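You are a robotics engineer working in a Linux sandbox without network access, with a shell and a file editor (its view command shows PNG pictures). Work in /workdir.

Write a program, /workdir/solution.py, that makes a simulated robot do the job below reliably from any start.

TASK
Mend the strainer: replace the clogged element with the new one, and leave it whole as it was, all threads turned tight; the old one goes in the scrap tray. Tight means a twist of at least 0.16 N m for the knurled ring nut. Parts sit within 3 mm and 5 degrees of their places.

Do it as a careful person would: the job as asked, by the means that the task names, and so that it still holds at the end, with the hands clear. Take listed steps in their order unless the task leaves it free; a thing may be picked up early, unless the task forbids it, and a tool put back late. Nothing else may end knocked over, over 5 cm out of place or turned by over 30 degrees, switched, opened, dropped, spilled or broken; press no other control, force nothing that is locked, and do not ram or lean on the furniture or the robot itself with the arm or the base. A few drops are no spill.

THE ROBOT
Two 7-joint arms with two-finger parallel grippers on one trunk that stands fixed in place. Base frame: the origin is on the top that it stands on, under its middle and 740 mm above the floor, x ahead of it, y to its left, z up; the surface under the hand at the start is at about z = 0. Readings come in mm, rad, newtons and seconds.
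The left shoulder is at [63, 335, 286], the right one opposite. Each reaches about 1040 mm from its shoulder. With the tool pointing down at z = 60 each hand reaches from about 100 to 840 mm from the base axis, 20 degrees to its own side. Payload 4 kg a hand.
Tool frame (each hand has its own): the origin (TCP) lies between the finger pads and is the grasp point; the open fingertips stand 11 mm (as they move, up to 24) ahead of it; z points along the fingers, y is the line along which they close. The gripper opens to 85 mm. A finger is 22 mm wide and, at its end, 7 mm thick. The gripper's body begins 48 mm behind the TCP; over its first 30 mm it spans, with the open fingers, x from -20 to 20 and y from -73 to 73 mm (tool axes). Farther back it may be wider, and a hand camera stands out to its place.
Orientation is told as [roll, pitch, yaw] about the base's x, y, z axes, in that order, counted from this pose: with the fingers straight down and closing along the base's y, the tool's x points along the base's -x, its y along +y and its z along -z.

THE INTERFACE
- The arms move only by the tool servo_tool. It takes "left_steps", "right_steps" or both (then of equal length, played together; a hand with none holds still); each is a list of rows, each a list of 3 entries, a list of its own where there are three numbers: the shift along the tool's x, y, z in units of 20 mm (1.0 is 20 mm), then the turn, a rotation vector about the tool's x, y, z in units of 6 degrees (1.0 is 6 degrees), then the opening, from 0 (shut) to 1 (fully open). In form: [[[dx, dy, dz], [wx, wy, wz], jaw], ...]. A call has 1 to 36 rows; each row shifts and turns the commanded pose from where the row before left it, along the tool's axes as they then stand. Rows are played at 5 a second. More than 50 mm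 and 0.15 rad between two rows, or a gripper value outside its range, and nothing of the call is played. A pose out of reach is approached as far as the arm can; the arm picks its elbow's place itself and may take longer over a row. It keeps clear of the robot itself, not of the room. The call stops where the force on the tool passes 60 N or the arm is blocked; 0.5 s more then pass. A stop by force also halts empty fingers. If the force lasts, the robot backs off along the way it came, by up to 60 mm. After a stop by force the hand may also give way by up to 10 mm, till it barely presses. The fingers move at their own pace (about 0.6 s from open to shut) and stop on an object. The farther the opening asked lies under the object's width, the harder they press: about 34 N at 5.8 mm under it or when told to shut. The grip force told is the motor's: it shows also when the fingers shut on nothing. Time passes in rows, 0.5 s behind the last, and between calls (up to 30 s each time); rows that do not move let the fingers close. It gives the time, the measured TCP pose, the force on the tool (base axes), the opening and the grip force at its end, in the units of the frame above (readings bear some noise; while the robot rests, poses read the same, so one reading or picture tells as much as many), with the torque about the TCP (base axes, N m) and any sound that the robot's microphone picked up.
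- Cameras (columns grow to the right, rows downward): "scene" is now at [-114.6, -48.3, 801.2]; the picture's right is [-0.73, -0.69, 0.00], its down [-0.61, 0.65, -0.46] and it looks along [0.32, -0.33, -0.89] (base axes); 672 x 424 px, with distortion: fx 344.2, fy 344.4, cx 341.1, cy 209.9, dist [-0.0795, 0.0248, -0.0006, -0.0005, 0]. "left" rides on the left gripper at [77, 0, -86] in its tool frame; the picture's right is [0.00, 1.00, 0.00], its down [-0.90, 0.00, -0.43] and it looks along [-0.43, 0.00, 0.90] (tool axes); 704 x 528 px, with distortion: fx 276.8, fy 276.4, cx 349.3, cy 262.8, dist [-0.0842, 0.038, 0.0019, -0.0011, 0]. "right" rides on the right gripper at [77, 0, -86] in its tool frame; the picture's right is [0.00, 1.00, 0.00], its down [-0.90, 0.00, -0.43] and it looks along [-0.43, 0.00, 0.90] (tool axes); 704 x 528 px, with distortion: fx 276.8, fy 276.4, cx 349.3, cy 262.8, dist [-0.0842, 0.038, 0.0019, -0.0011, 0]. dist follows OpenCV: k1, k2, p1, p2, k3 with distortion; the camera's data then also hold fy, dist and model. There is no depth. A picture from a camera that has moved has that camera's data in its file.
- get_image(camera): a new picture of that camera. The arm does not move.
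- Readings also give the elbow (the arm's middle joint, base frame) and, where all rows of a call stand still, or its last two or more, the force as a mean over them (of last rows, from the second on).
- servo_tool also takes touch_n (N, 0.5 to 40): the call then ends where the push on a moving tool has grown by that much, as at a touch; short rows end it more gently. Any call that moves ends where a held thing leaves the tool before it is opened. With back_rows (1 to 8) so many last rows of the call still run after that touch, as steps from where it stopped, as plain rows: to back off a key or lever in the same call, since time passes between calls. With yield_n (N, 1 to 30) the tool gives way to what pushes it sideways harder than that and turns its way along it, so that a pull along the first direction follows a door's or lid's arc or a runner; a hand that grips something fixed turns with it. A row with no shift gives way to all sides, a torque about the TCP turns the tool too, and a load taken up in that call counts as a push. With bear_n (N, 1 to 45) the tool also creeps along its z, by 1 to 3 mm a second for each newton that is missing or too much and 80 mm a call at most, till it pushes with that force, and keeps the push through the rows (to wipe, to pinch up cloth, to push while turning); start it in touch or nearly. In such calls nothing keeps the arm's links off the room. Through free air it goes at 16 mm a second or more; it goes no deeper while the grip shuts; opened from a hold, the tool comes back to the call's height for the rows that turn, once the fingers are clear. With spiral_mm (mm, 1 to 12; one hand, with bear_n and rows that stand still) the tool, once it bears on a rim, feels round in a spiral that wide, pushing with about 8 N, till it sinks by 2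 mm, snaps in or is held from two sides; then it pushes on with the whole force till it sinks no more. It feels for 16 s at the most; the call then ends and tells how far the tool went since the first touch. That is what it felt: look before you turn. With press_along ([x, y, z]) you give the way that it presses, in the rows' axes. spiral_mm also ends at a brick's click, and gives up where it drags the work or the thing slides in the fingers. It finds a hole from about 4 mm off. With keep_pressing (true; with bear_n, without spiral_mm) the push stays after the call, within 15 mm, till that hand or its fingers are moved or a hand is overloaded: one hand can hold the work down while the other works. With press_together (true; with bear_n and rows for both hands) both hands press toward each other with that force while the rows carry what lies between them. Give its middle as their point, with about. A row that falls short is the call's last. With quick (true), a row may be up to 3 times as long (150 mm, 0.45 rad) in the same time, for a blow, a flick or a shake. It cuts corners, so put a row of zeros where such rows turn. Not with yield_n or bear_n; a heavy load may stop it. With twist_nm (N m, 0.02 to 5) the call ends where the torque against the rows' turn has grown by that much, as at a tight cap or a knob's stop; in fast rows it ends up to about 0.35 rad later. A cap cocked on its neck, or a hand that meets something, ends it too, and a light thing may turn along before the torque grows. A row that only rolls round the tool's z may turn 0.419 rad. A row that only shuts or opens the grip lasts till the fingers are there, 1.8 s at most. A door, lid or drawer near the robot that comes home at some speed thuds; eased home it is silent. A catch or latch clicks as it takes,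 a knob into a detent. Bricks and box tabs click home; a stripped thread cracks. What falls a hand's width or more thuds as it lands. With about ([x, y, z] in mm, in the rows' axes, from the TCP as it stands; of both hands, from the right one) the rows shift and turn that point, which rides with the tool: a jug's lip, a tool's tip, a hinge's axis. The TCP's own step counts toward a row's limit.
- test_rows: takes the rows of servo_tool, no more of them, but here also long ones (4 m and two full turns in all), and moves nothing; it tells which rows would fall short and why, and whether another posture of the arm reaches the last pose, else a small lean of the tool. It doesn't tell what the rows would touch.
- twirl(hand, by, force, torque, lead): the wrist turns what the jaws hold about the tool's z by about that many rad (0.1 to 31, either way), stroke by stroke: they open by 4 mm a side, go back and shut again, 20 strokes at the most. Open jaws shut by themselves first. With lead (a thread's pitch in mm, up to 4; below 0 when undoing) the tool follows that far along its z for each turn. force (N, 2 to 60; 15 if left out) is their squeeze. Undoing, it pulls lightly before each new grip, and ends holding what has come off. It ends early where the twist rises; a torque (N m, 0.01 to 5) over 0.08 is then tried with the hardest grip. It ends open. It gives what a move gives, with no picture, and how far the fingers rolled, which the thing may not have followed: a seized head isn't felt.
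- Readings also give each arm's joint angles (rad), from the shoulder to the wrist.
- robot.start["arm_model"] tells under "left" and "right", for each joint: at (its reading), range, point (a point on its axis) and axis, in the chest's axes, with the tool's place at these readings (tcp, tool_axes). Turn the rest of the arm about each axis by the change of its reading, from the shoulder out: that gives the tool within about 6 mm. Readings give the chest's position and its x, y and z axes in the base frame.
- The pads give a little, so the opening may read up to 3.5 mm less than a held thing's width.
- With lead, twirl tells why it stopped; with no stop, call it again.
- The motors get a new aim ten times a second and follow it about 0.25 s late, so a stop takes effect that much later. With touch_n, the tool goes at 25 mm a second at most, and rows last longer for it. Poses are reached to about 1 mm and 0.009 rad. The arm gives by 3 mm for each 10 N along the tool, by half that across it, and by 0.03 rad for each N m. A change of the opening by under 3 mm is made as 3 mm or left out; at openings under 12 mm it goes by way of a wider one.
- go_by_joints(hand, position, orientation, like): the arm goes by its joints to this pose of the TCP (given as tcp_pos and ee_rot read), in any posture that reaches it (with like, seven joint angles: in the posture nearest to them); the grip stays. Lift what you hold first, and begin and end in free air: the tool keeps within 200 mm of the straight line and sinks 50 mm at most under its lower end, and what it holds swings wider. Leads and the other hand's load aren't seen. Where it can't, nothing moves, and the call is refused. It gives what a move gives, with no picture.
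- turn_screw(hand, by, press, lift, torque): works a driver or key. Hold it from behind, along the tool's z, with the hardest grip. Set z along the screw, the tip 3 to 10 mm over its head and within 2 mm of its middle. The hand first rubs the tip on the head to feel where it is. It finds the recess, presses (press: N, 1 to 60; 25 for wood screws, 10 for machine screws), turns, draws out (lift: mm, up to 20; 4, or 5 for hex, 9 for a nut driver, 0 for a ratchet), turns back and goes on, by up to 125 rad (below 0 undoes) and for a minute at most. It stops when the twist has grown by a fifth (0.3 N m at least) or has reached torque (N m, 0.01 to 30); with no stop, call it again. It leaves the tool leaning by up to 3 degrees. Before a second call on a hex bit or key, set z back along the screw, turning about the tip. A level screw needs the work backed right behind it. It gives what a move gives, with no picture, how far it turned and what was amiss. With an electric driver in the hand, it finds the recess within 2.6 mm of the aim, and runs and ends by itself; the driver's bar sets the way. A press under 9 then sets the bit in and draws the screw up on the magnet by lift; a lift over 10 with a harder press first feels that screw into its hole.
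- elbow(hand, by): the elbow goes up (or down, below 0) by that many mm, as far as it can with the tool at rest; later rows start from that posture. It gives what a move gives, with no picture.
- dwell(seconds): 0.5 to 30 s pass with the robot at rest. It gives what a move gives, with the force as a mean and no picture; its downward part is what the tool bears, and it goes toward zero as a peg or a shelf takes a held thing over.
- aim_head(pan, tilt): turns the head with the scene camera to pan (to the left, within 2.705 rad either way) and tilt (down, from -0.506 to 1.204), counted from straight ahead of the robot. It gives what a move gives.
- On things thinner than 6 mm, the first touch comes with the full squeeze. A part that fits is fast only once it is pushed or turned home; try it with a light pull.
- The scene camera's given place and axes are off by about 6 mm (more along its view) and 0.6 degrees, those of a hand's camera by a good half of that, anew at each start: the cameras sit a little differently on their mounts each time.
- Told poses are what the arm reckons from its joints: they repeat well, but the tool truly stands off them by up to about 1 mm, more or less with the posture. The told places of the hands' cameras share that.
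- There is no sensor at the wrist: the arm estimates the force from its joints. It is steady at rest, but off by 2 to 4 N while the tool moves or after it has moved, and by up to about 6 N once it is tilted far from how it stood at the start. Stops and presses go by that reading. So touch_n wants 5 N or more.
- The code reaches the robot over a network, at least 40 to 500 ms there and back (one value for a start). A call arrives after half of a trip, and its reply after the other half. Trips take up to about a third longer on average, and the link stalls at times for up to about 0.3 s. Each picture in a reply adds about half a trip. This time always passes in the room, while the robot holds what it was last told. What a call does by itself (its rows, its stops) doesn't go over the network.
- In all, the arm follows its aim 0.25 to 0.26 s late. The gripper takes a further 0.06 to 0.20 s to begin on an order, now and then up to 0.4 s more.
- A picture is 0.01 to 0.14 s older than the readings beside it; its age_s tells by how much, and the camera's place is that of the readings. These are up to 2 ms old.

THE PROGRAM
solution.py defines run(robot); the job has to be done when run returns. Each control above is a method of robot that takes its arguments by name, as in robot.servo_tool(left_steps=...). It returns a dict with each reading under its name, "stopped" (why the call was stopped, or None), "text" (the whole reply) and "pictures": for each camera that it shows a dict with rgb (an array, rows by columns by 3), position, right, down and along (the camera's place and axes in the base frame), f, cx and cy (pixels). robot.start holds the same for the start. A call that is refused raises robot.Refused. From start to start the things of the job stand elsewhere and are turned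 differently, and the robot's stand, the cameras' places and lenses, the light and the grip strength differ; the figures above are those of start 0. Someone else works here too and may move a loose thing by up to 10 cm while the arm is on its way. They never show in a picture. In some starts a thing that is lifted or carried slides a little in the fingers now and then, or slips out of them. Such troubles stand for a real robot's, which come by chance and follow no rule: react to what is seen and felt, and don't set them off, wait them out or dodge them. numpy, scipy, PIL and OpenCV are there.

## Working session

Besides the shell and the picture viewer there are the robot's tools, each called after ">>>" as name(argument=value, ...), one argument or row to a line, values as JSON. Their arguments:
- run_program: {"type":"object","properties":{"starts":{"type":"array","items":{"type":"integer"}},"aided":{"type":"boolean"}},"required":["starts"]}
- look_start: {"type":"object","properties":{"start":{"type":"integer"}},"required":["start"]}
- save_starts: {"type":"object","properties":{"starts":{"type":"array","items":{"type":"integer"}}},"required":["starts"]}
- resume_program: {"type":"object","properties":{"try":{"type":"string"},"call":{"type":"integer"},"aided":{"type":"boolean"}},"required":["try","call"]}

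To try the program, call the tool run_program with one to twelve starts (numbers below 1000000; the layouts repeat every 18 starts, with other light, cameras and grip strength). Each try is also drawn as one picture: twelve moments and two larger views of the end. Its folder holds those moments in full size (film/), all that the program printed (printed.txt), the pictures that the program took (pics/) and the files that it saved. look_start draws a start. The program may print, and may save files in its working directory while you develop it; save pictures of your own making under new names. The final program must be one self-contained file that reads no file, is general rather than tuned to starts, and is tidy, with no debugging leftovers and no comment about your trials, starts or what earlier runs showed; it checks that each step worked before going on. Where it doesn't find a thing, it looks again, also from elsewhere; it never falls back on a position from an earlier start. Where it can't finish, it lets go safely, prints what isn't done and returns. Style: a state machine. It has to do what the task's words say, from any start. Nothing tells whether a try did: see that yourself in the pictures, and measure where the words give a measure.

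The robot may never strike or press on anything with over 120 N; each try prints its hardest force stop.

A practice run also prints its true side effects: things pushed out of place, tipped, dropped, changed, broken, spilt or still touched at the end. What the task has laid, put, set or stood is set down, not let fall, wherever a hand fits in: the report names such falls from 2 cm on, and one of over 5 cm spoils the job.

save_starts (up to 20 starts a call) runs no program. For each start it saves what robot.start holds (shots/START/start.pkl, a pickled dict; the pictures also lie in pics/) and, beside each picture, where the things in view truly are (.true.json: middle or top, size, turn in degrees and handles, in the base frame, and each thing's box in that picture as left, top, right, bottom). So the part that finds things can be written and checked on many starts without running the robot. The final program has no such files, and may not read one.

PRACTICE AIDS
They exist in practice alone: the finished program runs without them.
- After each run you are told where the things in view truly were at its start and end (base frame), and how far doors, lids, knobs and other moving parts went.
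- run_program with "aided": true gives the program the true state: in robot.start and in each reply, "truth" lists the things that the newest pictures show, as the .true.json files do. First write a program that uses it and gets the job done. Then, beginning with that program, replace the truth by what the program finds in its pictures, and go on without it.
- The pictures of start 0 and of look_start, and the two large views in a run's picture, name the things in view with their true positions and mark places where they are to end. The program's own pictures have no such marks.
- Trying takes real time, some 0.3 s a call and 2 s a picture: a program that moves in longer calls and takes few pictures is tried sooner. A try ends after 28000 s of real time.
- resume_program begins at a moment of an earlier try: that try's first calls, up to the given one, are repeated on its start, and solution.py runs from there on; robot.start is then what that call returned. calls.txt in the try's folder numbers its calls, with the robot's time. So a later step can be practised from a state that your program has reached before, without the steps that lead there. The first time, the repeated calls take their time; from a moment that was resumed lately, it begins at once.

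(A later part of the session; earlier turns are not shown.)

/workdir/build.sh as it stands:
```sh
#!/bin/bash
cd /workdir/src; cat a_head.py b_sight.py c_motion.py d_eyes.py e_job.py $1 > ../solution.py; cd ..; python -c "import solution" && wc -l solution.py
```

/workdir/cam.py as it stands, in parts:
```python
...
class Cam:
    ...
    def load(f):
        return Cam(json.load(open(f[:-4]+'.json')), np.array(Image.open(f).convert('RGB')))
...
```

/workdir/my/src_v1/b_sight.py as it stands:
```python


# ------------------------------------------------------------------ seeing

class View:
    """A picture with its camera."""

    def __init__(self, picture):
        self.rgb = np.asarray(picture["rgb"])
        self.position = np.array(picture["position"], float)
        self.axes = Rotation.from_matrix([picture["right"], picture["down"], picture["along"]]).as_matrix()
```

```bash
cd /workdir && cp -r src src_bak_044 && ./build.sh && awk 'length>120' solution.py | wc -l && cat src/b_sight.py && grep -nE 'truth|pickle|open\(|LOG|start [0-9]|layout' solution.py; python -m pyflakes solution.py 2>&1 | head
```

```text
1478 solution.py
0
# ------------------------------------------------------------------ the bench

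def beyond(a, b):
    """Distance from a solid, given the signed distances along two directions at right angles."""
    return np.hypot(np.maximum(a, 0), np.maximum(b, 0)) + np.minimum(np.maximum(a, b), 0)


def union(*solids):
    return lambda p: np.min([solid(p) for solid in solids], 0)


def post_solid(place, radius, top):
    return lambda p: beyond(np.hypot(p[..., 0] - place[0], p[..., 1] - place[1]) - radius, p[..., 2] - top)


def balls_solid(balls):
    return lambda p: (np.linalg.norm(p[..., None, :] - balls[:, :3], axis=-1) - balls[:, 3]).min(-1)


def rod_solid(start, end, radius):
    along = np.subtract(end, start)

    def distance(points):
        share = np.clip((points - start) @ along / (along @ along), 0, 1)
        return np.linalg.norm(points - start - share[..., None] * along, axis=-1) - radius
    return distance


def wall_solid(bench):
    return lambda p: BENCH[1] - to_local(p, bench)[1]


def leaflet_solid(place):
    def distance(points):
        (along, back), z = to_local(points, place), points[..., 2]
        face = z * math.sin(LEAFLET_LEAN) - (back + LEAFLET[1]) * math.cos(LEAFLET_LEAN)
        section = np.max([face, abs(back) - LEAFLET[1], back - LEAFLET[1] + z / 8, z - LEAFLET[2]], 0)
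        return beyond(abs(along) - LEAFLET[0], section)
    return distance


def tray_solid(place):
    def distance(points):
        along, across = to_local(points, place)
        return beyond(abs(beyond(abs(along) - TRAY[0], abs(across) - TRAY[1])) - 3, points[..., 2] - TRAY[2])
    return distance


class Bench:
    """The bench and what stands on it, as far as it has been seen. A solid gives points' distances from it."""

    def __init__(self):
        self.solids = {"mast": rod_solid((-5, 0, 100), (-160, 0, 780), 30),
                       "mast foot": post_solid((15, 0), 68, 105), "mast flange": post_solid((-50, 0), 60, 90),
                       "wall": lambda p: np.full(p.shape[:-1], np.inf)}
        self.place = None               # its middle, and the yaw that has the wall on the left

    @contextlib.contextmanager
    def without(self, *names):
        """Leave these things out for a while."""
        left_out = {name: self.solids.pop(name) for name in names if name in self.solids}
        try:
            yield
        finally:
            self.solids = {**left_out, **self.solids}

    @contextlib.contextmanager
    def including(self, name, solid):
        """Count this thing in for a while."""
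        self.solids[name] = solid
        try:
            yield
        finally:
            del self.solids[name]

    def distance(self, points):
        return union(*self.solids.values())(points)

    def spots(self, step, around=(0, 0), within=1100, margin=0):
        """A grid of spots on the bench's top, with the yaw 0."""
        offsets = grid(*[np.arange(-(within // step), within // step + 1) * step] * 2, [0])
        spots = offsets[np.linalg.norm(offsets, axis=1) <= within] + [*around[:2], 0.0]
        along, back = to_local(spots, self.place)
        return spots[(abs(along) < BENCH[0] - margin) & (abs(back) < BENCH[1] - margin)]


# ------------------------------------------------------------------ seeing

def ramp(values, low, high):
    return np.clip((values - low) / (high - low), 0, 1)


class View:
    """A picture, with its colours counted from those of the bench's wood."""

    def __init__(self, picture, offset, arms):
        self.axes = Rotation.from_matrix([picture["right"], picture["down"], picture["along"]]).as_matrix()
        self.told, self.offset = np.array(picture["position"], float), offset
        self.arms = balls_solid(arms[np.linalg.norm(arms[:, :3] - self.told, axis=1) > arms[:, 3] + 10])
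        self.focal, self.centre = np.array([picture["f"], picture["fy"]]), np.array([picture["cx"], picture["cy"]])
        lens = np.array([[picture["f"], 0, picture["cx"]], [0, picture["fy"], picture["cy"]], [0, 0, 1]])
        rgb = cv2.undistort(np.asarray(picture["rgb"], np.float32), lens, np.array(picture["dist"], float))
        red, green, blue = cv2.split(np.log(cv2.GaussianBlur(rgb, (0, 0), 1) + 4))
        colours = np.dstack([red - green, blue - green, (red + green + blue) / 3])
        self.red, self.blue, self.light = cv2.split(colours - self.wood_colour(colours))
        self.cool = self.blue - self.red
        unlike = np.linalg.norm([self.red / 0.045, self.blue / 0.11, np.minimum(self.light + 0.3, 0) / 0.35], axis=0)
        self.wood = ramp(unlike, 1.5, 0.7)

    @staticmethod
    def wood_colour(colours):
        """The commonest colour among the warm, well lit pixels."""
        pixels = colours[::6, ::6].reshape(-1, 3)
        red, blue, light = pixels.T
        pixels = pixels[(red < 0.35) & (blue > -0.55) & (light > np.percentile(light, 90) - 1.1)]
        colour = np.median(pixels[pixels[:, 0] >= np.percentile(pixels[:, 0], 70)], 0)
        for _ in range(4):
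            off = np.hypot(pixels[:, 0] - colour[0], (pixels[:, 1] - colour[1]) / 2)
            colour = np.median(pixels[off <= max(0.035, off.min())], 0)
        return colour

    @property
    def position(self):
        return self.told + self.offset @ self.axes

    def sample(self, image, points):
        """The image's values where the points (N, K, 3) show; NaN outside the picture."""
        seen = ((points - self.position) @ self.axes.T).astype(np.float32)
        pixels = seen[..., :2] / np.maximum(seen[..., 2:], 1e-3) * self.focal + self.centre
        pixels = np.clip(pixels, -9, 9999).astype(np.float32)
        return cv2.remap(image, pixels, None, cv2.INTER_LINEAR, borderValue=np.nan)

    def showing(self, image, spots, height):
        """Those of the spots that have, this high over them, a value over 1 in the image."""
        return spots[np.nan_to_num(self.sample(image, spots[:, None] + [0, 0, height])[:, 0]) > 1]

    def mask(self, bench):
        """An image that is 0, but NaN wherever an arm or a known thing fills the picture."""
        height, width = self.light.shape
        cells = (width // 6, height // 6)
        pixels = (grid(np.arange(cells[1]), np.arange(cells[0]))[:, ::-1] + 0.5) * [width, height] / cells
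        rays = np.column_stack([(pixels - self.centre) / self.focal, np.ones(len(pixels))]) @ self.axes
        rays /= np.linalg.norm(rays, axis=1, keepdims=True)
        depths, hidden, live = np.full(len(rays), 30.0), np.zeros(len(rays), bool), np.arange(len(rays))
        with bench.without("wall"):
            while len(live):
                points = self.position + rays[live] * depths[live, None]
                gaps = np.minimum(bench.distance(points), self.arms(points))
                hidden[live] = gaps < depths[live] / 80
                depths[live] += np.maximum(gaps, 6)
                live = live[~hidden[live] & (points[:, 2] > 0) & (depths[live] < 1500)]
        hidden = cv2.resize(hidden.reshape(cells[::-1]).astype(np.float32), (width, height))
        return np.where(hidden > 0.3, np.nan, 0).astype(np.float32)


class Outline:
    """The edges by which a thing is known, in layers of (edges, the colour that lies inside them).

    An edge is rows of (point, outward normal, drop): on the side that faces the camera, the
    outline lies lower by the drop. A round thing has its x turned toward each camera, and may
    have a lid (radius, height) that hides the edges under it.
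    """

    def __init__(self, *layers, is_round=False, lid=None):
        self.layers = [(np.vstack(edges), colour) for edges, colour in layers]
        self.is_round, self.lid = is_round, lid
        self.size = max(np.linalg.norm(edges[:, :2], axis=1).max() for edges, _ in self.layers)

    def contrast(self, view, image, edges, places, gap):
        """For each place (x, y, yaw, lift) and edge point: how much more of the colour lies
        inside than outside, and whether the point should be in sight."""
        flat = places[:, :3].copy()
        if self.is_round:
            flat[:, 2] = np.arctan2(view.position[1] - places[:, 1], view.position[0] - places[:, 0])
        points, normals = to_base(edges[:, :3], flat), to_base(edges[:, 3:6], flat * [0, 0, 1])
        sight = view.position - points
        points[..., 2] += places[:, 3:] - edges[:, 6] * ((sight * normals).sum(-1) > 0)
        step = normals * np.maximum(gap, 1.5 * np.linalg.norm(sight, axis=-1, keepdims=True) / view.focal[0])
        contrast = np.clip(view.sample(image, points - step) - view.sample(image, points + step), -1, 1)
        in_sight = np.ones(contrast.shape, bool)
        if self.lid:
            under = self.lid[1] - points[..., 2:]
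            passing = points[..., :2] + sight[..., :2] * under / sight[..., 2:] - places[:, None, :2]
            in_sight = (under[..., 0] < 1) | (np.linalg.norm(passing, axis=-1) > self.lid[0] + 1)
        return np.where(in_sight, contrast, np.nan), in_sight

    def fit(self, views, bench, places, gap, with_lift=False):
        """The best of these places (x, y, yaw), about a gap apart, refined. Returns it and its match, up to 1."""
        masks = [view.mask(bench) for view in views]
        layers = [(view, (colour(view) + mask).astype(np.float32), edges)
                  for view, mask in zip(views, masks) for edges, colour in self.layers]

        def match(places, gap):
            scores = []
            for some in np.array_split(places, len(places) // 2000 + 1):
                contrast, in_sight = map(np.hstack, zip(*[self.contrast(*layer, some, gap) for layer in layers]))
                needed = 0.7 * in_sight.sum(1) / len(views)
                scores.append(np.nansum(contrast, 1) / np.maximum(np.isfinite(contrast).sum(1), needed))
            return np.concatenate(scores)

        places = np.column_stack([places, np.zeros(len(places))])
        units = [1, 1, 0 if self.is_round else 1 / self.size, 3 if with_lift else 0]
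        moves = grid(*[np.unique([-unit, 0, unit]) for unit in units])
        moves = moves[np.argsort(abs(moves).sum(1))]
        scores, found = match(places, gap), []
        while len(found) < 3 and (not found or scores.max() > found[0][1] / 2):
            place = places[scores.argmax()]
            scores[np.linalg.norm(places[:, :2] - place[:2], axis=1) < 3 * gap] = -np.inf
            for step in gap / 2.0 ** np.arange(1, 6):
                for _ in range(8):
                    best = match(place + step * moves, 2 * step).argmax()
                    place = place + step * moves[best]
                    if best == 0:
                        break
            found.append((place, match(place[None], gap)[0]))
        return max(found, key=lambda pair: pair[1])


def edge(start, end, normal, drop=0, count=12):
    share = (np.arange(count)[:, None] + 0.5) / count
    return np.column_stack([np.add(start, share * np.subtract(end, start)), np.tile([*normal, drop], (count, 1))])


def arc(radius, top, drop=0, reach=math.pi, outward=1, count=24):
    normals = np.column_stack([heading(((np.arange(count) + 0.5) / count * 2 - 1) * reach), np.zeros(count)])
    return np.column_stack([radius * normals + [0, 0, top], outward * normals, np.full(count, drop)])


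def flanks(radius, top):
    return [edge((0, side * radius, 0), (0, side * radius, top), (0, side, 0), count=8) for side in (-1, 1)]


def box(x, y, top, drop, count=12):
    return [edges for side in (-1, 1) for edges in (
        edge((side * x, -0.9 * y, top), (side * x, 0.9 * y, top), (side, 0, 0), drop, count),
        edge((-0.9 * x, side * y, top), (0.9 * x, side * y, top), (0, side, 0), drop, count))]


def leaflet_edges():
    up = np.array([0, math.sin(LEAFLET_LEAN), math.cos(LEAFLET_LEAN)])
    foot, wide = np.array([0, -LEAFLET[1], 0]), np.array([LEAFLET[0], 0, 0])
    head = foot + up * LEAFLET[2] / up[2]
    return [edge(foot - wide, foot + wide, -up), edge(head - wide, head + wide, up),
            edge(foot - wide, head - wide, (-1, 0, 0)), edge(foot + wide, head + wide, (1, 0, 0))]


def standing_outline(pleats):
    """A standing element: dark as a whole, with a grey cap over pleats of the given colour."""
    radius = NEW.radius
    return Outline(([arc(radius, CAP_Z, CAP_Z, count=16), *flanks(radius, CAP_Z)], lambda view: -view.light / 0.6),
                   ([arc(radius, CAP_Z)], lambda view: view.cool / 0.3),
                   ([arc(radius, 0, 0, 1.5, count=8), *flanks(radius, CAP_Z - 8)], pleats),
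                   is_round=True, lid=(radius, CAP_Z))


def lying_outline(pleats):
    """The pleats of an element that lies on its side, along x."""
    rim = NEW.radius * heading(np.linspace(0.7, math.pi - 0.7, 6)) + [0, NEW.radius]
    ends = [(side * (CAP_Z / 2 - 3), y, z, side, 0, 0, 0) for side in (-1, 1) for y, z in rim]
    sides = [edge((-20, side * 14, 20), (20, side * 14, 20), (0, side, 0), 10, 8) for side in (-1, 1)]
    return Outline(([ends, *sides], pleats))


BENCH_OUTLINE = Outline((box(*BENCH, 0, 0, 20), lambda view: view.wood))
LEAFLET_OUTLINE = Outline((leaflet_edges(), lambda view: ramp(view.cool, 0.04, 0.2)))
ROLL_OUTLINE = Outline(([arc(ROLL_RADIUS, ROLL_HEIGHT, ROLL_HEIGHT), *flanks(ROLL_RADIUS, ROLL_HEIGHT)],
                        lambda view: ramp(view.cool, 0.02, 0.1) * ramp(view.light, -0.7, -0.3)), is_round=True)
PLATE_OUTLINE = Outline((box(*PLATE, PLATE[2], 24), lambda view: np.clip(view.cool, 0, 1)))
TRAY_OUTLINE = Outline((box(*TRAY, TRAY[2]), lambda view: ramp(view.red, 0.2, 0.8)))
RING_OUTLINE = Outline(([arc(28.7, RING_HEIGHT, RING_HEIGHT, 1.7), arc(21.5, RING_HEIGHT, 0, 1.5, -1)],
                        lambda view: ramp(view.blue, -0.05, -0.4)), is_round=True)
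PLEATS = {NEW: lambda view: -view.blue / 0.25 - view.red / 0.2,
          OLD: lambda view: (view.red / 0.15 + view.blue / 0.6) * ramp(view.light + view.red, -0.2, -0.6)}
STANDING = {DOME: RING_OUTLINE, **{part: standing_outline(pleats) for part, pleats in PLEATS.items()}}
LYING = {part: lying_outline(pleats) for part, pleats in PLEATS.items()}
python3.13: No module named pyflakes
```

>>> run_program(
  starts=[143,126,127,128,129,130],
)

```text
start 143: the program ran to its end; ended at 1527 s after 984 calls; force stops 0; side effects: none; picture: runs/045_start143/film.png
truly, at the start (base frame, mm): new element middle [169.0, -436.0, 27.0], turned 125.0 degrees; clear strainer dome middle [62.0, -221.0, 89.0], turned -45.0 degrees; knurled ring nut middle [62.0, -221.0, 57.0], turned -45.0 degrees; clogged element middle [62.0, -221.0, 90.0], turned -45.0 degrees; scrap top [628.0, -405.0, 4.0], turned 37.0 degrees; shop paper roll middle [402.0, -617.0, 115.0], turned 49.0 degrees; strainer leaflet middle [354.0, -245.0, 133.0], turned -37.0 degrees; scrap tray middle [628.0, -405.0, 15.0], turned 37.0 degrees
truly, at the end (base frame, mm): new element middle [63.0, -221.0, 90.0], turned 109.0 degrees; clear strainer dome middle [62.0, -221.0, 89.0], turned -46.0 degrees; knurled ring nut middle [62.0, -221.0, 57.0], turned 33.0 degrees; clogged element middle [626.0, -403.0, 31.0], turned -102.0 degrees; scrap top [628.0, -405.0, 4.0], turned 37.0 degrees
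The strainer is mended, and the clogged element is in the scrap tray.

start 126: the program ran to its end; ended at 686 s after 428 calls; force stops 0; side effects: none; picture: runs/045_start126/film.png
truly, at the start (base frame, mm): new element middle [99.0, -108.0, 27.0], turned -149.0 degrees; clear strainer dome middle [168.0, -185.0, 89.0], turned -45.0 degrees; knurled ring nut middle [168.0, -185.0, 57.0], turned -45.0 degrees; clogged element middle [168.0, -185.0, 90.0], turned -45.0 degrees; scrap top [771.0, -465.0, 4.0], turned 50.0 degrees; strainer leaflet middle [536.0, -70.0, 133.0], turned -45.0 degrees; shop paper roll middle [508.0, -581.0, 115.0], turned 49.0 degrees
truly, at the end (base frame, mm): new element middle [168.0, -185.0, 90.0], turned -143.0 degrees; clear strainer dome middle [168.0, -185.0, 89.0], turned -43.0 degrees; knurled ring nut middle [168.0, -185.0, 57.0], turned -129.0 degrees; clogged element middle [772.0, -465.0, 31.0], turned -80.0 degrees; scrap top [771.0, -465.0, 4.0], turned 50.0 degrees; strainer leaflet middle [536.0, -70.0, 133.0], turned -45.0 degrees
Setback while trying to take off the dome and the ring nut: the dome has left the left hand.
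The strainer is mended, and the clogged element is in the scrap tray.

start 127: the program ran to its end; ended at 674 s after 413 calls; force stops 0; side effects: none; picture: runs/045_start127/film.png
truly, at the start (base frame, mm): new element middle [205.0, -72.0, 27.0], turned -112.0 degrees; clear strainer dome middle [168.0, -185.0, 89.0], turned -45.0 degrees; knurled ring nut middle [168.0, -185.0, 57.0], turned -45.0 degrees; clogged element middle [168.0, -185.0, 90.0], turned -45.0 degrees; scrap top [839.0, -250.0, 4.0], turned 48.0 degrees; strainer leaflet middle [491.0, -143.0, 133.0], turned -50.0 degrees; shop paper roll middle [508.0, -581.0, 115.0], turned 49.0 degrees
truly, at the end (base frame, mm): new element middle [168.0, -186.0, 90.0], turned -134.0 degrees; clear strainer dome middle [168.0, -186.0, 89.0], turned -46.0 degrees; knurled ring nut middle [168.0, -185.0, 57.0], turned 59.0 degrees; clogged element middle [838.0, -250.0, 31.0], turned -16.0 degrees; scrap top [839.0, -250.0, 4.0], turned 48.0 degrees
The strainer is mended, and the clogged element is in the scrap tray.

start 128: the program ran to its end; ended at 721 s after 459 calls; force stops 0; side effects: none; picture: runs/045_start128/film.png
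truly, at the start (base frame, mm): new element middle [235.0, -380.0, 27.0], turned 130.0 degrees; clear strainer dome middle [168.0, -185.0, 89.0], turned -45.0 degrees; knurled ring nut middle [168.0, -185.0, 57.0], turned -45.0 degrees; clogged element middle [168.0, -185.0, 90.0], turned -45.0 degrees; shop paper roll middle [508.0, -581.0, 115.0], turned 49.0 degrees; strainer leaflet middle [531.0, -111.0, 133.0], turned -40.0 degrees
truly, at the end (base frame, mm): new element middle [168.0, -185.0, 90.0], turned 110.0 degrees; clear strainer dome middle [168.0, -185.0, 89.0], turned -45.0 degrees; knurled ring nut middle [168.0, -185.0, 57.0], turned 61.0 degrees; clogged element middle [815.0, -303.0, 31.0], turned -75.0 degrees
The strainer is mended, and the clogged element is in the scrap tray.

start 129: the program ran to its end; ended at 893 s after 524 calls; force stops 0; side effects: none; picture: runs/045_start129/film.png
truly, at the start (base frame, mm): new element middle [323.0, -349.0, 27.0], turned -159.0 degrees; clear strainer dome middle [204.0, -221.0, 89.0], turned -45.0 degrees; knurled ring nut middle [204.0, -221.0, 57.0], turned -45.0 degrees; clogged element middle [204.0, -221.0, 90.0], turned -45.0 degrees; scrap top [869.0, -346.0, 4.0], turned 57.0 degrees; strainer leaflet middle [492.0, -201.0, 133.0], turned -25.0 degrees; shop paper roll middle [543.0, -616.0, 115.0], turned 49.0 degrees
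truly, at the end (base frame, mm): new element middle [204.0, -221.0, 90.0], turned -164.0 degrees; clear strainer dome middle [204.0, -221.0, 89.0], turned -44.0 degrees; knurled ring nut middle [204.0, -221.0, 57.0], turned -123.0 degrees; clogged element middle [868.0, -345.0, 31.0], turned -57.0 degrees; scrap top [869.0, -346.0, 4.0], turned 57.0 degrees
Setback while trying to locate the strainer: the pictures of the strainer do not agree.
Setback while trying to fit the new element: the new element has left the left hand.
The strainer is mended, and the clogged element is in the scrap tray.

start 130: the program ran to its end; ended at 752 s after 446 calls; force stops 0; side effects: none; picture: runs/045_start130/film.png
truly, at the start (base frame, mm): new element middle [249.0, -366.0, 27.0], turned -73.0 degrees; clear strainer dome middle [168.0, -256.0, 89.0], turned -45.0 degrees; knurled ring nut middle [168.0, -256.0, 57.0], turned -45.0 degrees; clogged element middle [168.0, -256.0, 90.0], turned -45.0 degrees; scrap top [806.0, -374.0, 4.0], turned 60.0 degrees; strainer leaflet middle [456.0, -190.0, 133.0], turned -26.0 degrees; shop paper roll middle [508.0, -652.0, 115.0], turned 49.0 degrees
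truly, at the end (base frame, mm): new element middle [169.0, -256.0, 90.0], turned 5.0 degrees; clear strainer dome middle [169.0, -256.0, 89.0], turned -4.0 degrees; knurled ring nut middle [168.0, -256.0, 57.0], turned 104.0 degrees; clogged element middle [805.0, -373.0, 31.0], turned 24.0 degrees; scrap top [806.0, -374.0, 4.0], turned 60.0 degrees
The strainer is mended, and the clogged element is in the scrap tray.
```

```bash
cd /workdir && python - <<'E'
import json,glob
for st in (2,20):
    for f in glob.glob(f'shots/{st}/**/*.true.json', recursive=True):
        d=json.load(open(f)); d=d if isinstance(d,list) else d.get('things',d)
        for t in d:
            if t['name'].startswith('scrap'): print(st, t['name'], t.get('centre') or t.get('top'))
E
ls runs/045_start128/pics | tail -4
```

```text
20 scrap [823.0, -287.0, 4.0]
20 scrap [823.0, -287.0, 4.0]
20 scrap [823.0, -287.0, 4.0]
495_right.json
495_right.png
501_right.json
501_right.png
```

>>> run_program(
  starts=[131,132,133,134,135,136],
)

```text
start 131: the program ran to its end; ended at 754 s after 471 calls; force stops 0; side effects: none; picture: runs/046_start131/film.png
truly, at the start (base frame, mm): new element middle [262.0, -330.0, 27.0], turned -68.0 degrees; clear strainer dome middle [168.0, -185.0, 89.0], turned -45.0 degrees; knurled ring nut middle [168.0, -185.0, 57.0], turned -45.0 degrees; clogged element middle [168.0, -185.0, 90.0], turned -45.0 degrees; shop paper roll middle [508.0, -581.0, 115.0], turned 49.0 degrees; strainer leaflet middle [460.0, -83.0, 133.0], turned -62.0 degrees
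truly, at the end (base frame, mm): new element middle [168.0, -186.0, 90.0], turned -46.0 degrees; clear strainer dome middle [168.0, -185.0, 89.0], turned -45.0 degrees; knurled ring nut middle [168.0, -185.0, 57.0], turned 54.0 degrees; strainer leaflet middle [460.0, -83.0, 133.0], turned -62.0 degrees
Setback while trying to take out the clogged element: the clogged element has left the left hand.
The strainer is mended, and the clogged element is in the scrap tray.

start 132: the program ran to its end; ended at 744 s after 440 calls; force stops 0; side effects: none; picture: runs/046_start132/film.png
truly, at the start (base frame, mm): new element middle [393.0, -430.0, 27.0], turned 164.0 degrees; clear strainer dome middle [133.0, -221.0, 89.0], turned -45.0 degrees; knurled ring nut middle [133.0, -221.0, 57.0], turned -45.0 degrees; clogged element middle [133.0, -221.0, 90.0], turned -45.0 degrees; scrap top [678.0, -371.0, 4.0], turned 65.0 degrees; shop paper roll middle [473.0, -616.0, 115.0], turned 49.0 degrees; strainer leaflet middle [396.0, -86.0, 133.0], turned -63.0 degrees
truly, at the end (base frame, mm): new element middle [133.0, -221.0, 90.0], turned -129.0 degrees; clear strainer dome middle [133.0, -221.0, 89.0], turned -46.0 degrees; knurled ring nut middle [133.0, -221.0, 57.0], turned 76.0 degrees; clogged element middle [677.0, -369.0, 31.0], turned -114.0 degrees; scrap top [678.0, -371.0, 4.0], turned 65.0 degrees; strainer leaflet middle [396.0, -86.0, 133.0], turned -63.0 degrees
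The strainer is mended, and the clogged element is in the scrap tray.

start 133: the program ran to its end; ended at 803 s after 419 calls; force stops 0; side effects: none; picture: runs/046_start133/film.png
truly, at the start (base frame, mm): new element middle [349.0, -245.0, 27.0], turned 20.0 degrees; clear strainer dome middle [168.0, -185.0, 89.0], turned -45.0 degrees; knurled ring nut middle [168.0, -185.0, 57.0], turned -45.0 degrees; clogged element middle [168.0, -185.0, 90.0], turned -45.0 degrees; scrap top [820.0, -388.0, 4.0], turned 51.0 degrees; shop paper roll middle [508.0, -581.0, 115.0], turned 49.0 degrees; strainer leaflet middle [545.0, -184.0, 133.0], turned -40.0 degrees
truly, at the end (base frame, mm): new element middle [168.0, -186.0, 90.0], turned 5.0 degrees; clear strainer dome middle [168.0, -185.0, 89.0], turned -45.0 degrees; knurled ring nut middle [168.0, -185.0, 57.0], turned 58.0 degrees; clogged element middle [820.0, -388.0, 31.0], turned 45.0 degrees
The strainer is mended, and the clogged element is in the scrap tray.

start 134: the program ran to its end; ended at 849 s after 453 calls; force stops 0; side effects: none; picture: runs/046_start134/film.png
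truly, at the start (base frame, mm): new element middle [49.0, -216.0, 27.0], turned -174.0 degrees; clear strainer dome middle [98.0, -115.0, 89.0], turned -45.0 degrees; knurled ring nut middle [98.0, -115.0, 57.0], turned -45.0 degrees; clogged element middle [98.0, -115.0, 90.0], turned -45.0 degrees; scrap top [771.0, -254.0, 4.0], turned 38.0 degrees; shop paper roll middle [437.0, -510.0, 115.0], turned 49.0 degrees; strainer leaflet middle [433.0, -131.0, 133.0], turned -56.0 degrees; scrap tray middle [771.0, -254.0, 15.0], turned 38.0 degrees
truly, at the end (base frame, mm): new element middle [98.0, -114.0, 90.0], turned -168.0 degrees; clear strainer dome middle [98.0, -114.0, 89.0], turned -46.0 degrees; knurled ring nut middle [98.0, -115.0, 57.0], turned 58.0 degrees; clogged element middle [772.0, -252.0, 31.0], turned -127.0 degrees; scrap top [771.0, -254.0, 4.0], turned 38.0 degrees; strainer leaflet middle [433.0, -131.0, 133.0], turned -56.0 degrees
The strainer is mended, and the clogged element is in the scrap tray.

start 135: the program ran to its end; ended at 732 s after 454 calls; force stops 0; side effects: none; picture: runs/046_start135/film.png
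truly, at the start (base frame, mm): new element middle [311.0, -408.0, 27.0], turned -66.0 degrees; clear strainer dome middle [168.0, -256.0, 89.0], turned -45.0 degrees; knurled ring nut middle [168.0, -256.0, 57.0], turned -45.0 degrees; clogged element middle [168.0, -256.0, 90.0], turned -45.0 degrees; scrap top [845.0, -404.0, 4.0], turned 69.0 degrees; shop paper roll middle [508.0, -652.0, 115.0], turned 49.0 degrees; strainer leaflet middle [480.0, -284.0, 133.0], turned -38.0 degrees
truly, at the end (base frame, mm): new element middle [169.0, -256.0, 90.0], turned 74.0 degrees; clear strainer dome middle [168.0, -256.0, 89.0], turned -45.0 degrees; knurled ring nut middle [168.0, -256.0, 57.0], turned 63.0 degrees; clogged element middle [845.0, -403.0, 31.0], turned -81.0 degrees
The strainer is mended, and the clogged element is in the scrap tray.

start 136: the program ran to its end; ended at 699 s after 448 calls; force stops 0; side effects: none; picture: runs/046_start136/film.png
truly, at the start (base frame, mm): new element middle [184.0, -173.0, 27.0], turned -89.0 degrees; clear strainer dome middle [62.0, -150.0, 89.0], turned -45.0 degrees; knurled ring nut middle [62.0, -150.0, 57.0], turned -45.0 degrees; clogged element middle [62.0, -150.0, 90.0], turned -45.0 degrees; scrap top [708.0, -216.0, 4.0], turned 59.0 degrees; shop paper roll middle [402.0, -546.0, 115.0], turned 49.0 degrees; strainer leaflet middle [404.0, -68.0, 133.0], turned -60.0 degrees; scrap tray middle [708.0, -216.0, 15.0], turned 59.0 degrees
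truly, at the end (base frame, mm): new element middle [63.0, -150.0, 90.0], turned -99.0 degrees; clear strainer dome middle [62.0, -150.0, 89.0], turned -44.0 degrees; knurled ring nut middle [62.0, -150.0, 57.0], turned 54.0 degrees; clogged element middle [708.0, -217.0, 31.0], turned -41.0 degrees; strainer leaflet middle [404.0, -68.0, 133.0], turned -60.0 degrees
The strainer is mended, and the clogged element is in the scrap tray.
```

```bash
cd /workdir && mkdir -p my && python - <<'E'
import glob, cv2, numpy as np
ims=[]
for r in ('045_start128','046_start131'):
    f=sorted(glob.glob(f'runs/{r}/pics/*_right.png'), key=lambda s:int(s.split('/')[-1].split('_')[0]))[-1]
    print(f); im=cv2.imread(f); cv2.putText(im,r,(10,25),0,0.8,(0,0,255),2); ims.append(im)
cv2.imwrite('my/end_128_131.png', np.hstack(ims))
E
cd src && cat a_head.py b_sight.py c_motion.py d_eyes.py e_job.py | cmp - ../solution.py && echo "solution.py is the clean build"
```

```text
runs/045_start128/pics/501_right.png
runs/046_start131/pics/511_right.png
solution.py is the clean build
```

View /workdir/my/end_128_131.png

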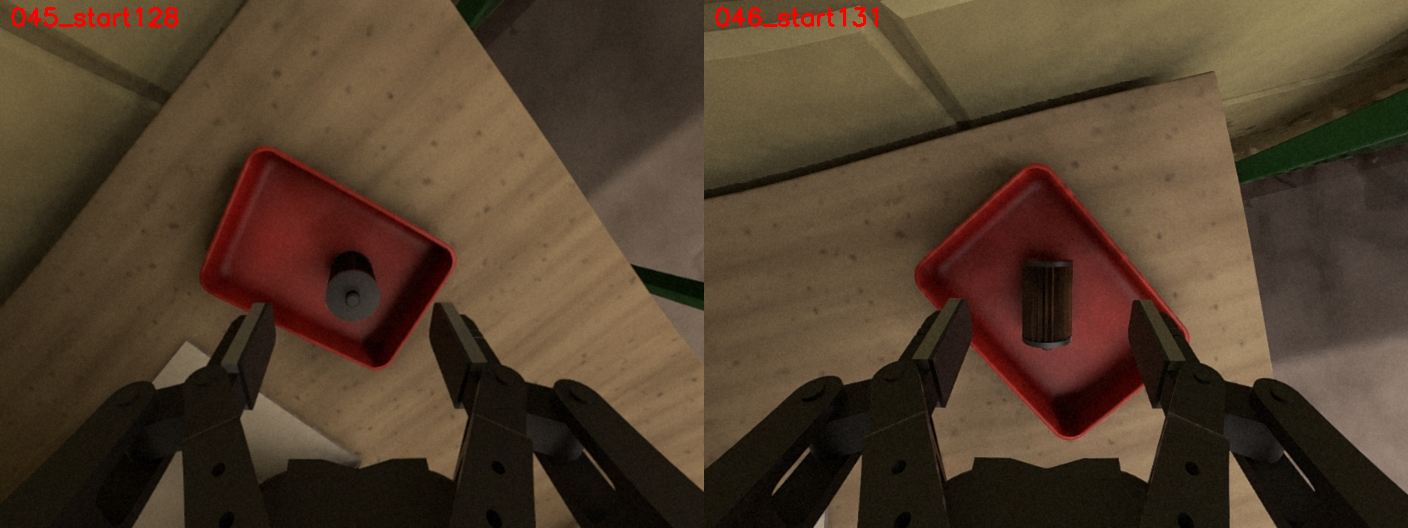

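>>> run_program(
  starts=[137,138,139,140,141,142,161],
)

```text
start 137: the program ran to its end; ended at 827 s after 547 calls; force stops 0; side effects: none; picture: runs/047_start137/film.png
truly, at the start (base frame, mm): new element middle [229.0, -333.0, 27.0], turned 158.0 degrees; clear strainer dome middle [98.0, -185.0, 89.0], turned -45.0 degrees; knurled ring nut middle [98.0, -185.0, 57.0], turned -45.0 degrees; clogged element middle [98.0, -185.0, 90.0], turned -45.0 degrees; shop paper roll middle [437.0, -581.0, 115.0], turned 49.0 degrees; strainer leaflet middle [410.0, -82.0, 133.0], turned -39.0 degrees
truly, at the end (base frame, mm): new element middle [98.0, -186.0, 90.0], turned 148.0 degrees; clear strainer dome middle [98.0, -186.0, 89.0], turned -45.0 degrees; knurled ring nut middle [98.0, -185.0, 57.0], turned 170.0 degrees; clogged element middle [703.0, -243.0, 31.0], turned -76.0 degrees; scrap top [704.0, -242.0, 4.0], turned 59.0 degrees; strainer leaflet middle [410.0, -82.0, 133.0], turned -39.0 degrees
The strainer is mended, and the clogged element is in the scrap tray.

start 138: the program ran to its end; ended at 772 s after 466 calls; force stops 0; side effects: none; picture: runs/047_start138/film.png
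truly, at the start (base frame, mm): new element middle [344.0, -457.0, 27.0], turned -73.0 degrees; clear strainer dome middle [239.0, -256.0, 89.0], turned -45.0 degrees; knurled ring nut middle [239.0, -256.0, 57.0], turned -45.0 degrees; clogged element middle [239.0, -256.0, 90.0], turned -45.0 degrees; scrap top [860.0, -430.0, 4.0], turned 47.0 degrees; strainer leaflet middle [607.0, -212.0, 133.0], turned -64.0 degrees; shop paper roll middle [578.0, -652.0, 115.0], turned 49.0 degrees
truly, at the end (base frame, mm): new element middle [239.0, -256.0, 90.0], turned -38.0 degrees; clear strainer dome middle [239.0, -256.0, 89.0], turned -45.0 degrees; knurled ring nut middle [239.0, -256.0, 57.0], turned -124.0 degrees
The strainer is mended, and the clogged element is in the scrap tray.

start 139: the program ran to its end; ended at 686 s after 418 calls; force stops 0; side effects: none; picture: runs/047_start139/film.png
truly, at the start (base frame, mm): new element middle [272.0, -135.0, 27.0], turned -5.0 degrees; clear strainer dome middle [168.0, -185.0, 89.0], turned -45.0 degrees; knurled ring nut middle [168.0, -185.0, 57.0], turned -45.0 degrees; clogged element middle [168.0, -185.0, 90.0], turned -45.0 degrees; scrap top [817.0, -362.0, 4.0], turned 82.0 degrees; shop paper roll middle [508.0, -581.0, 115.0], turned 49.0 degrees; strainer leaflet middle [527.0, -113.0, 133.0], turned -60.0 degrees
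truly, at the end (base frame, mm): new element middle [168.0, -185.0, 90.0], turned -17.0 degrees; clear strainer dome middle [168.0, -185.0, 89.0], turned -40.0 degrees; knurled ring nut middle [168.0, -185.0, 57.0], turned -120.0 degrees; clogged element middle [821.0, -361.0, 31.0], turned -134.0 degrees
The strainer is mended, and the clogged element is in the scrap tray.

start 140: the program ran to its end; ended at 740 s after 443 calls; force stops 0; side effects: none; picture: runs/047_start140/film.png
truly, at the start (base frame, mm): new element middle [332.0, -212.0, 27.0], turned -28.0 degrees; clear strainer dome middle [168.0, -185.0, 89.0], turned -45.0 degrees; knurled ring nut middle [168.0, -185.0, 57.0], turned -45.0 degrees; clogged element middle [168.0, -185.0, 90.0], turned -45.0 degrees; scrap top [802.0, -239.0, 4.0], turned 35.0 degrees; shop paper roll middle [508.0, -581.0, 115.0], turned 49.0 degrees; strainer leaflet middle [513.0, -16.0, 133.0], turned -27.0 degrees
truly, at the end (base frame, mm): new element middle [169.0, -185.0, 90.0], turned -43.0 degrees; clear strainer dome middle [168.0, -186.0, 89.0], turned -46.0 degrees; knurled ring nut middle [168.0, -185.0, 57.0], turned 59.0 degrees; clogged element middle [803.0, -239.0, 31.0], turned 152.0 degrees; scrap top [802.0, -239.0, 4.0], turned 35.0 degrees; strainer leaflet middle [513.0, -16.0, 133.0], turned -27.0 degrees
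Setback while trying to put the clogged element in the scrap tray: the clogged element has left the right hand.
The strainer is mended, and the clogged element is in the scrap tray.

start 141: the program ran to its end; ended at 732 s after 459 calls; force stops 0; side effects: none; picture: runs/047_start141/film.png
truly, at the start (base frame, mm): new element middle [290.0, -135.0, 27.0], turned 57.0 degrees; clear strainer dome middle [168.0, -185.0, 89.0], turned -45.0 degrees; knurled ring nut middle [168.0, -185.0, 57.0], turned -45.0 degrees; clogged element middle [168.0, -185.0, 90.0], turned -45.0 degrees; scrap top [787.0, -208.0, 4.0], turned 66.0 degrees; shop paper roll middle [508.0, -581.0, 115.0], turned 49.0 degrees; strainer leaflet middle [496.0, -26.0, 133.0], turned -49.0 degrees; scrap tray middle [787.0, -208.0, 15.0], turned 66.0 degrees
truly, at the end (base frame, mm): new element middle [169.0, -185.0, 90.0], turned 43.0 degrees; clear strainer dome middle [168.0, -186.0, 89.0], turned -45.0 degrees; knurled ring nut middle [168.0, -185.0, 57.0], turned 59.0 degrees; clogged element middle [787.0, -208.0, 31.0], turned -39.0 degrees; strainer leaflet middle [496.0, -26.0, 133.0], turned -49.0 degrees
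Setback while trying to look over the bench: the left arm finds no way to its rest.
Setback while trying to put the clogged element in the scrap tray: the clogged element has left the right hand.
The strainer is mended, and the clogged element is in the scrap tray.

start 142: the program ran to its end; ended at 773 s after 437 calls; force stops 0; side effects: none; picture: runs/047_start142/film.png
truly, at the start (base frame, mm): new element middle [142.0, -301.0, 27.0], turned 96.0 degrees; clear strainer dome middle [204.0, -221.0, 89.0], turned -45.0 degrees; knurled ring nut middle [204.0, -221.0, 57.0], turned -45.0 degrees; clogged element middle [204.0, -221.0, 90.0], turned -45.0 degrees; scrap top [803.0, -394.0, 4.0], turned 59.0 degrees; shop paper roll middle [543.0, -616.0, 115.0], turned 49.0 degrees; strainer leaflet middle [541.0, -218.0, 133.0], turned -49.0 degrees
truly, at the end (base frame, mm): new element middle [203.0, -221.0, 90.0], turned 103.0 degrees; clear strainer dome middle [203.0, -221.0, 89.0], turned -47.0 degrees; knurled ring nut middle [204.0, -221.0, 57.0], turned 52.0 degrees; clogged element middle [804.0, -394.0, 31.0], turned 23.0 degrees; scrap top [803.0, -394.0, 4.0], turned 59.0 degrees
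The strainer is mended, and the clogged element is in the scrap tray.

start 161: the program ran to its end; ended at 1287 s after 860 calls; force stops 0; side effects: none; picture: runs/047_start161/film.png
truly, at the start (base frame, mm): new element middle [169.0, -436.0, 27.0], turned 125.0 degrees; clear strainer dome middle [62.0, -221.0, 89.0], turned -45.0 degrees; knurled ring nut middle [62.0, -221.0, 57.0], turned -45.0 degrees; clogged element middle [62.0, -221.0, 90.0], turned -45.0 degrees; scrap top [628.0, -405.0, 4.0], turned 37.0 degrees; shop paper roll middle [402.0, -616.0, 115.0], turned 49.0 degrees; strainer leaflet middle [354.0, -245.0, 133.0], turned -37.0 degrees; scrap tray middle [628.0, -405.0, 15.0], turned 37.0 degrees
truly, at the end (base frame, mm): new element middle [62.0, -221.0, 90.0], turned 119.0 degrees; clear strainer dome middle [62.0, -221.0, 89.0], turned -45.0 degrees; knurled ring nut middle [62.0, -221.0, 57.0], turned 16.0 degrees; clogged element middle [628.0, -404.0, 31.0], turned -102.0 degrees; scrap top [628.0, -405.0, 4.0], turned 37.0 degrees
The strainer is mended, and the clogged element is in the scrap tray.
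```

```bash
cd /workdir && f=$(ls runs/047_start138/pics/*_right.png | sort -V | tail -1); cp $f my/end_138.png; echo $f; ls runs/047_start138; tail -n 75 runs/047_start138/calls.txt | head -12 | cut -c1-220; echo; grep -liE 'crack|leant|hardest' runs/04[567]_start*/{calls,printed}.txt; for r in runs/04[567]_start*; do echo "$r $(grep -c 'has left' $r/printed.txt) $(grep -c Setback $r/printed.txt)"; done; cd src && cat a_head.py b_sight.py c_motion.py d_eyes.py e_job.py | cmp - ../solution.py && echo clean
```

```text
runs/047_start138/pics/508_right.png
calls.txt
film
film.png
pics
printed.txt
solution.py
392 666.6 s servo_tool
393 667.7 s servo_tool
394 668.7 s servo_tool
395 669.8 s servo_tool
396 670.9 s servo_tool
397 672.3 s servo_tool
398 673.4 s servo_tool
399 674.9 s servo_tool
400 676.1 s servo_tool
401 677.1 s servo_tool
402 678.2 s servo_tool
403 679.2 s servo_tool

runs/045_start126 1 1
runs/045_start127 0 0
runs/045_start128 0 0
runs/045_start129 1 2
runs/045_start130 0 0
runs/045_start143 0 0
runs/046_start131 1 1
runs/046_start132 0 0
runs/046_start133 0 0
runs/046_start134 0 0
runs/046_start135 0 0
runs/046_start136 0 0
runs/047_start137 0 0
runs/047_start138 0 0
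runs/047_start139 0 0
runs/047_start140 1 1
runs/047_start141 1 2
runs/047_start142 0 0
runs/047_start161 0 0
clean
```

View /workdir/my/end_138.png

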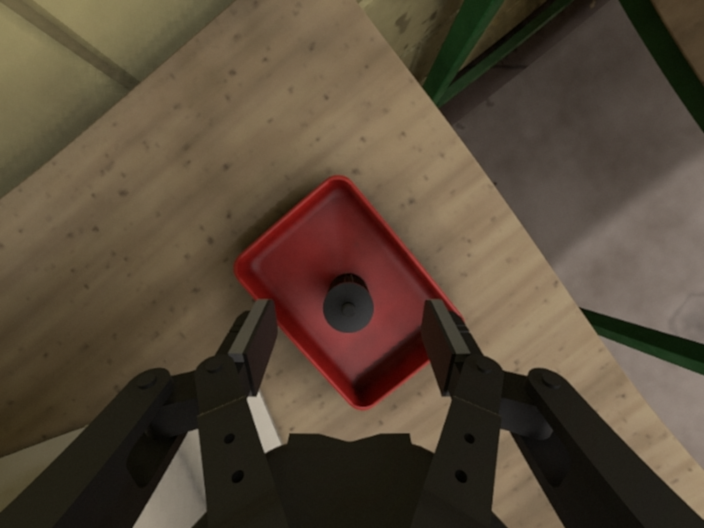

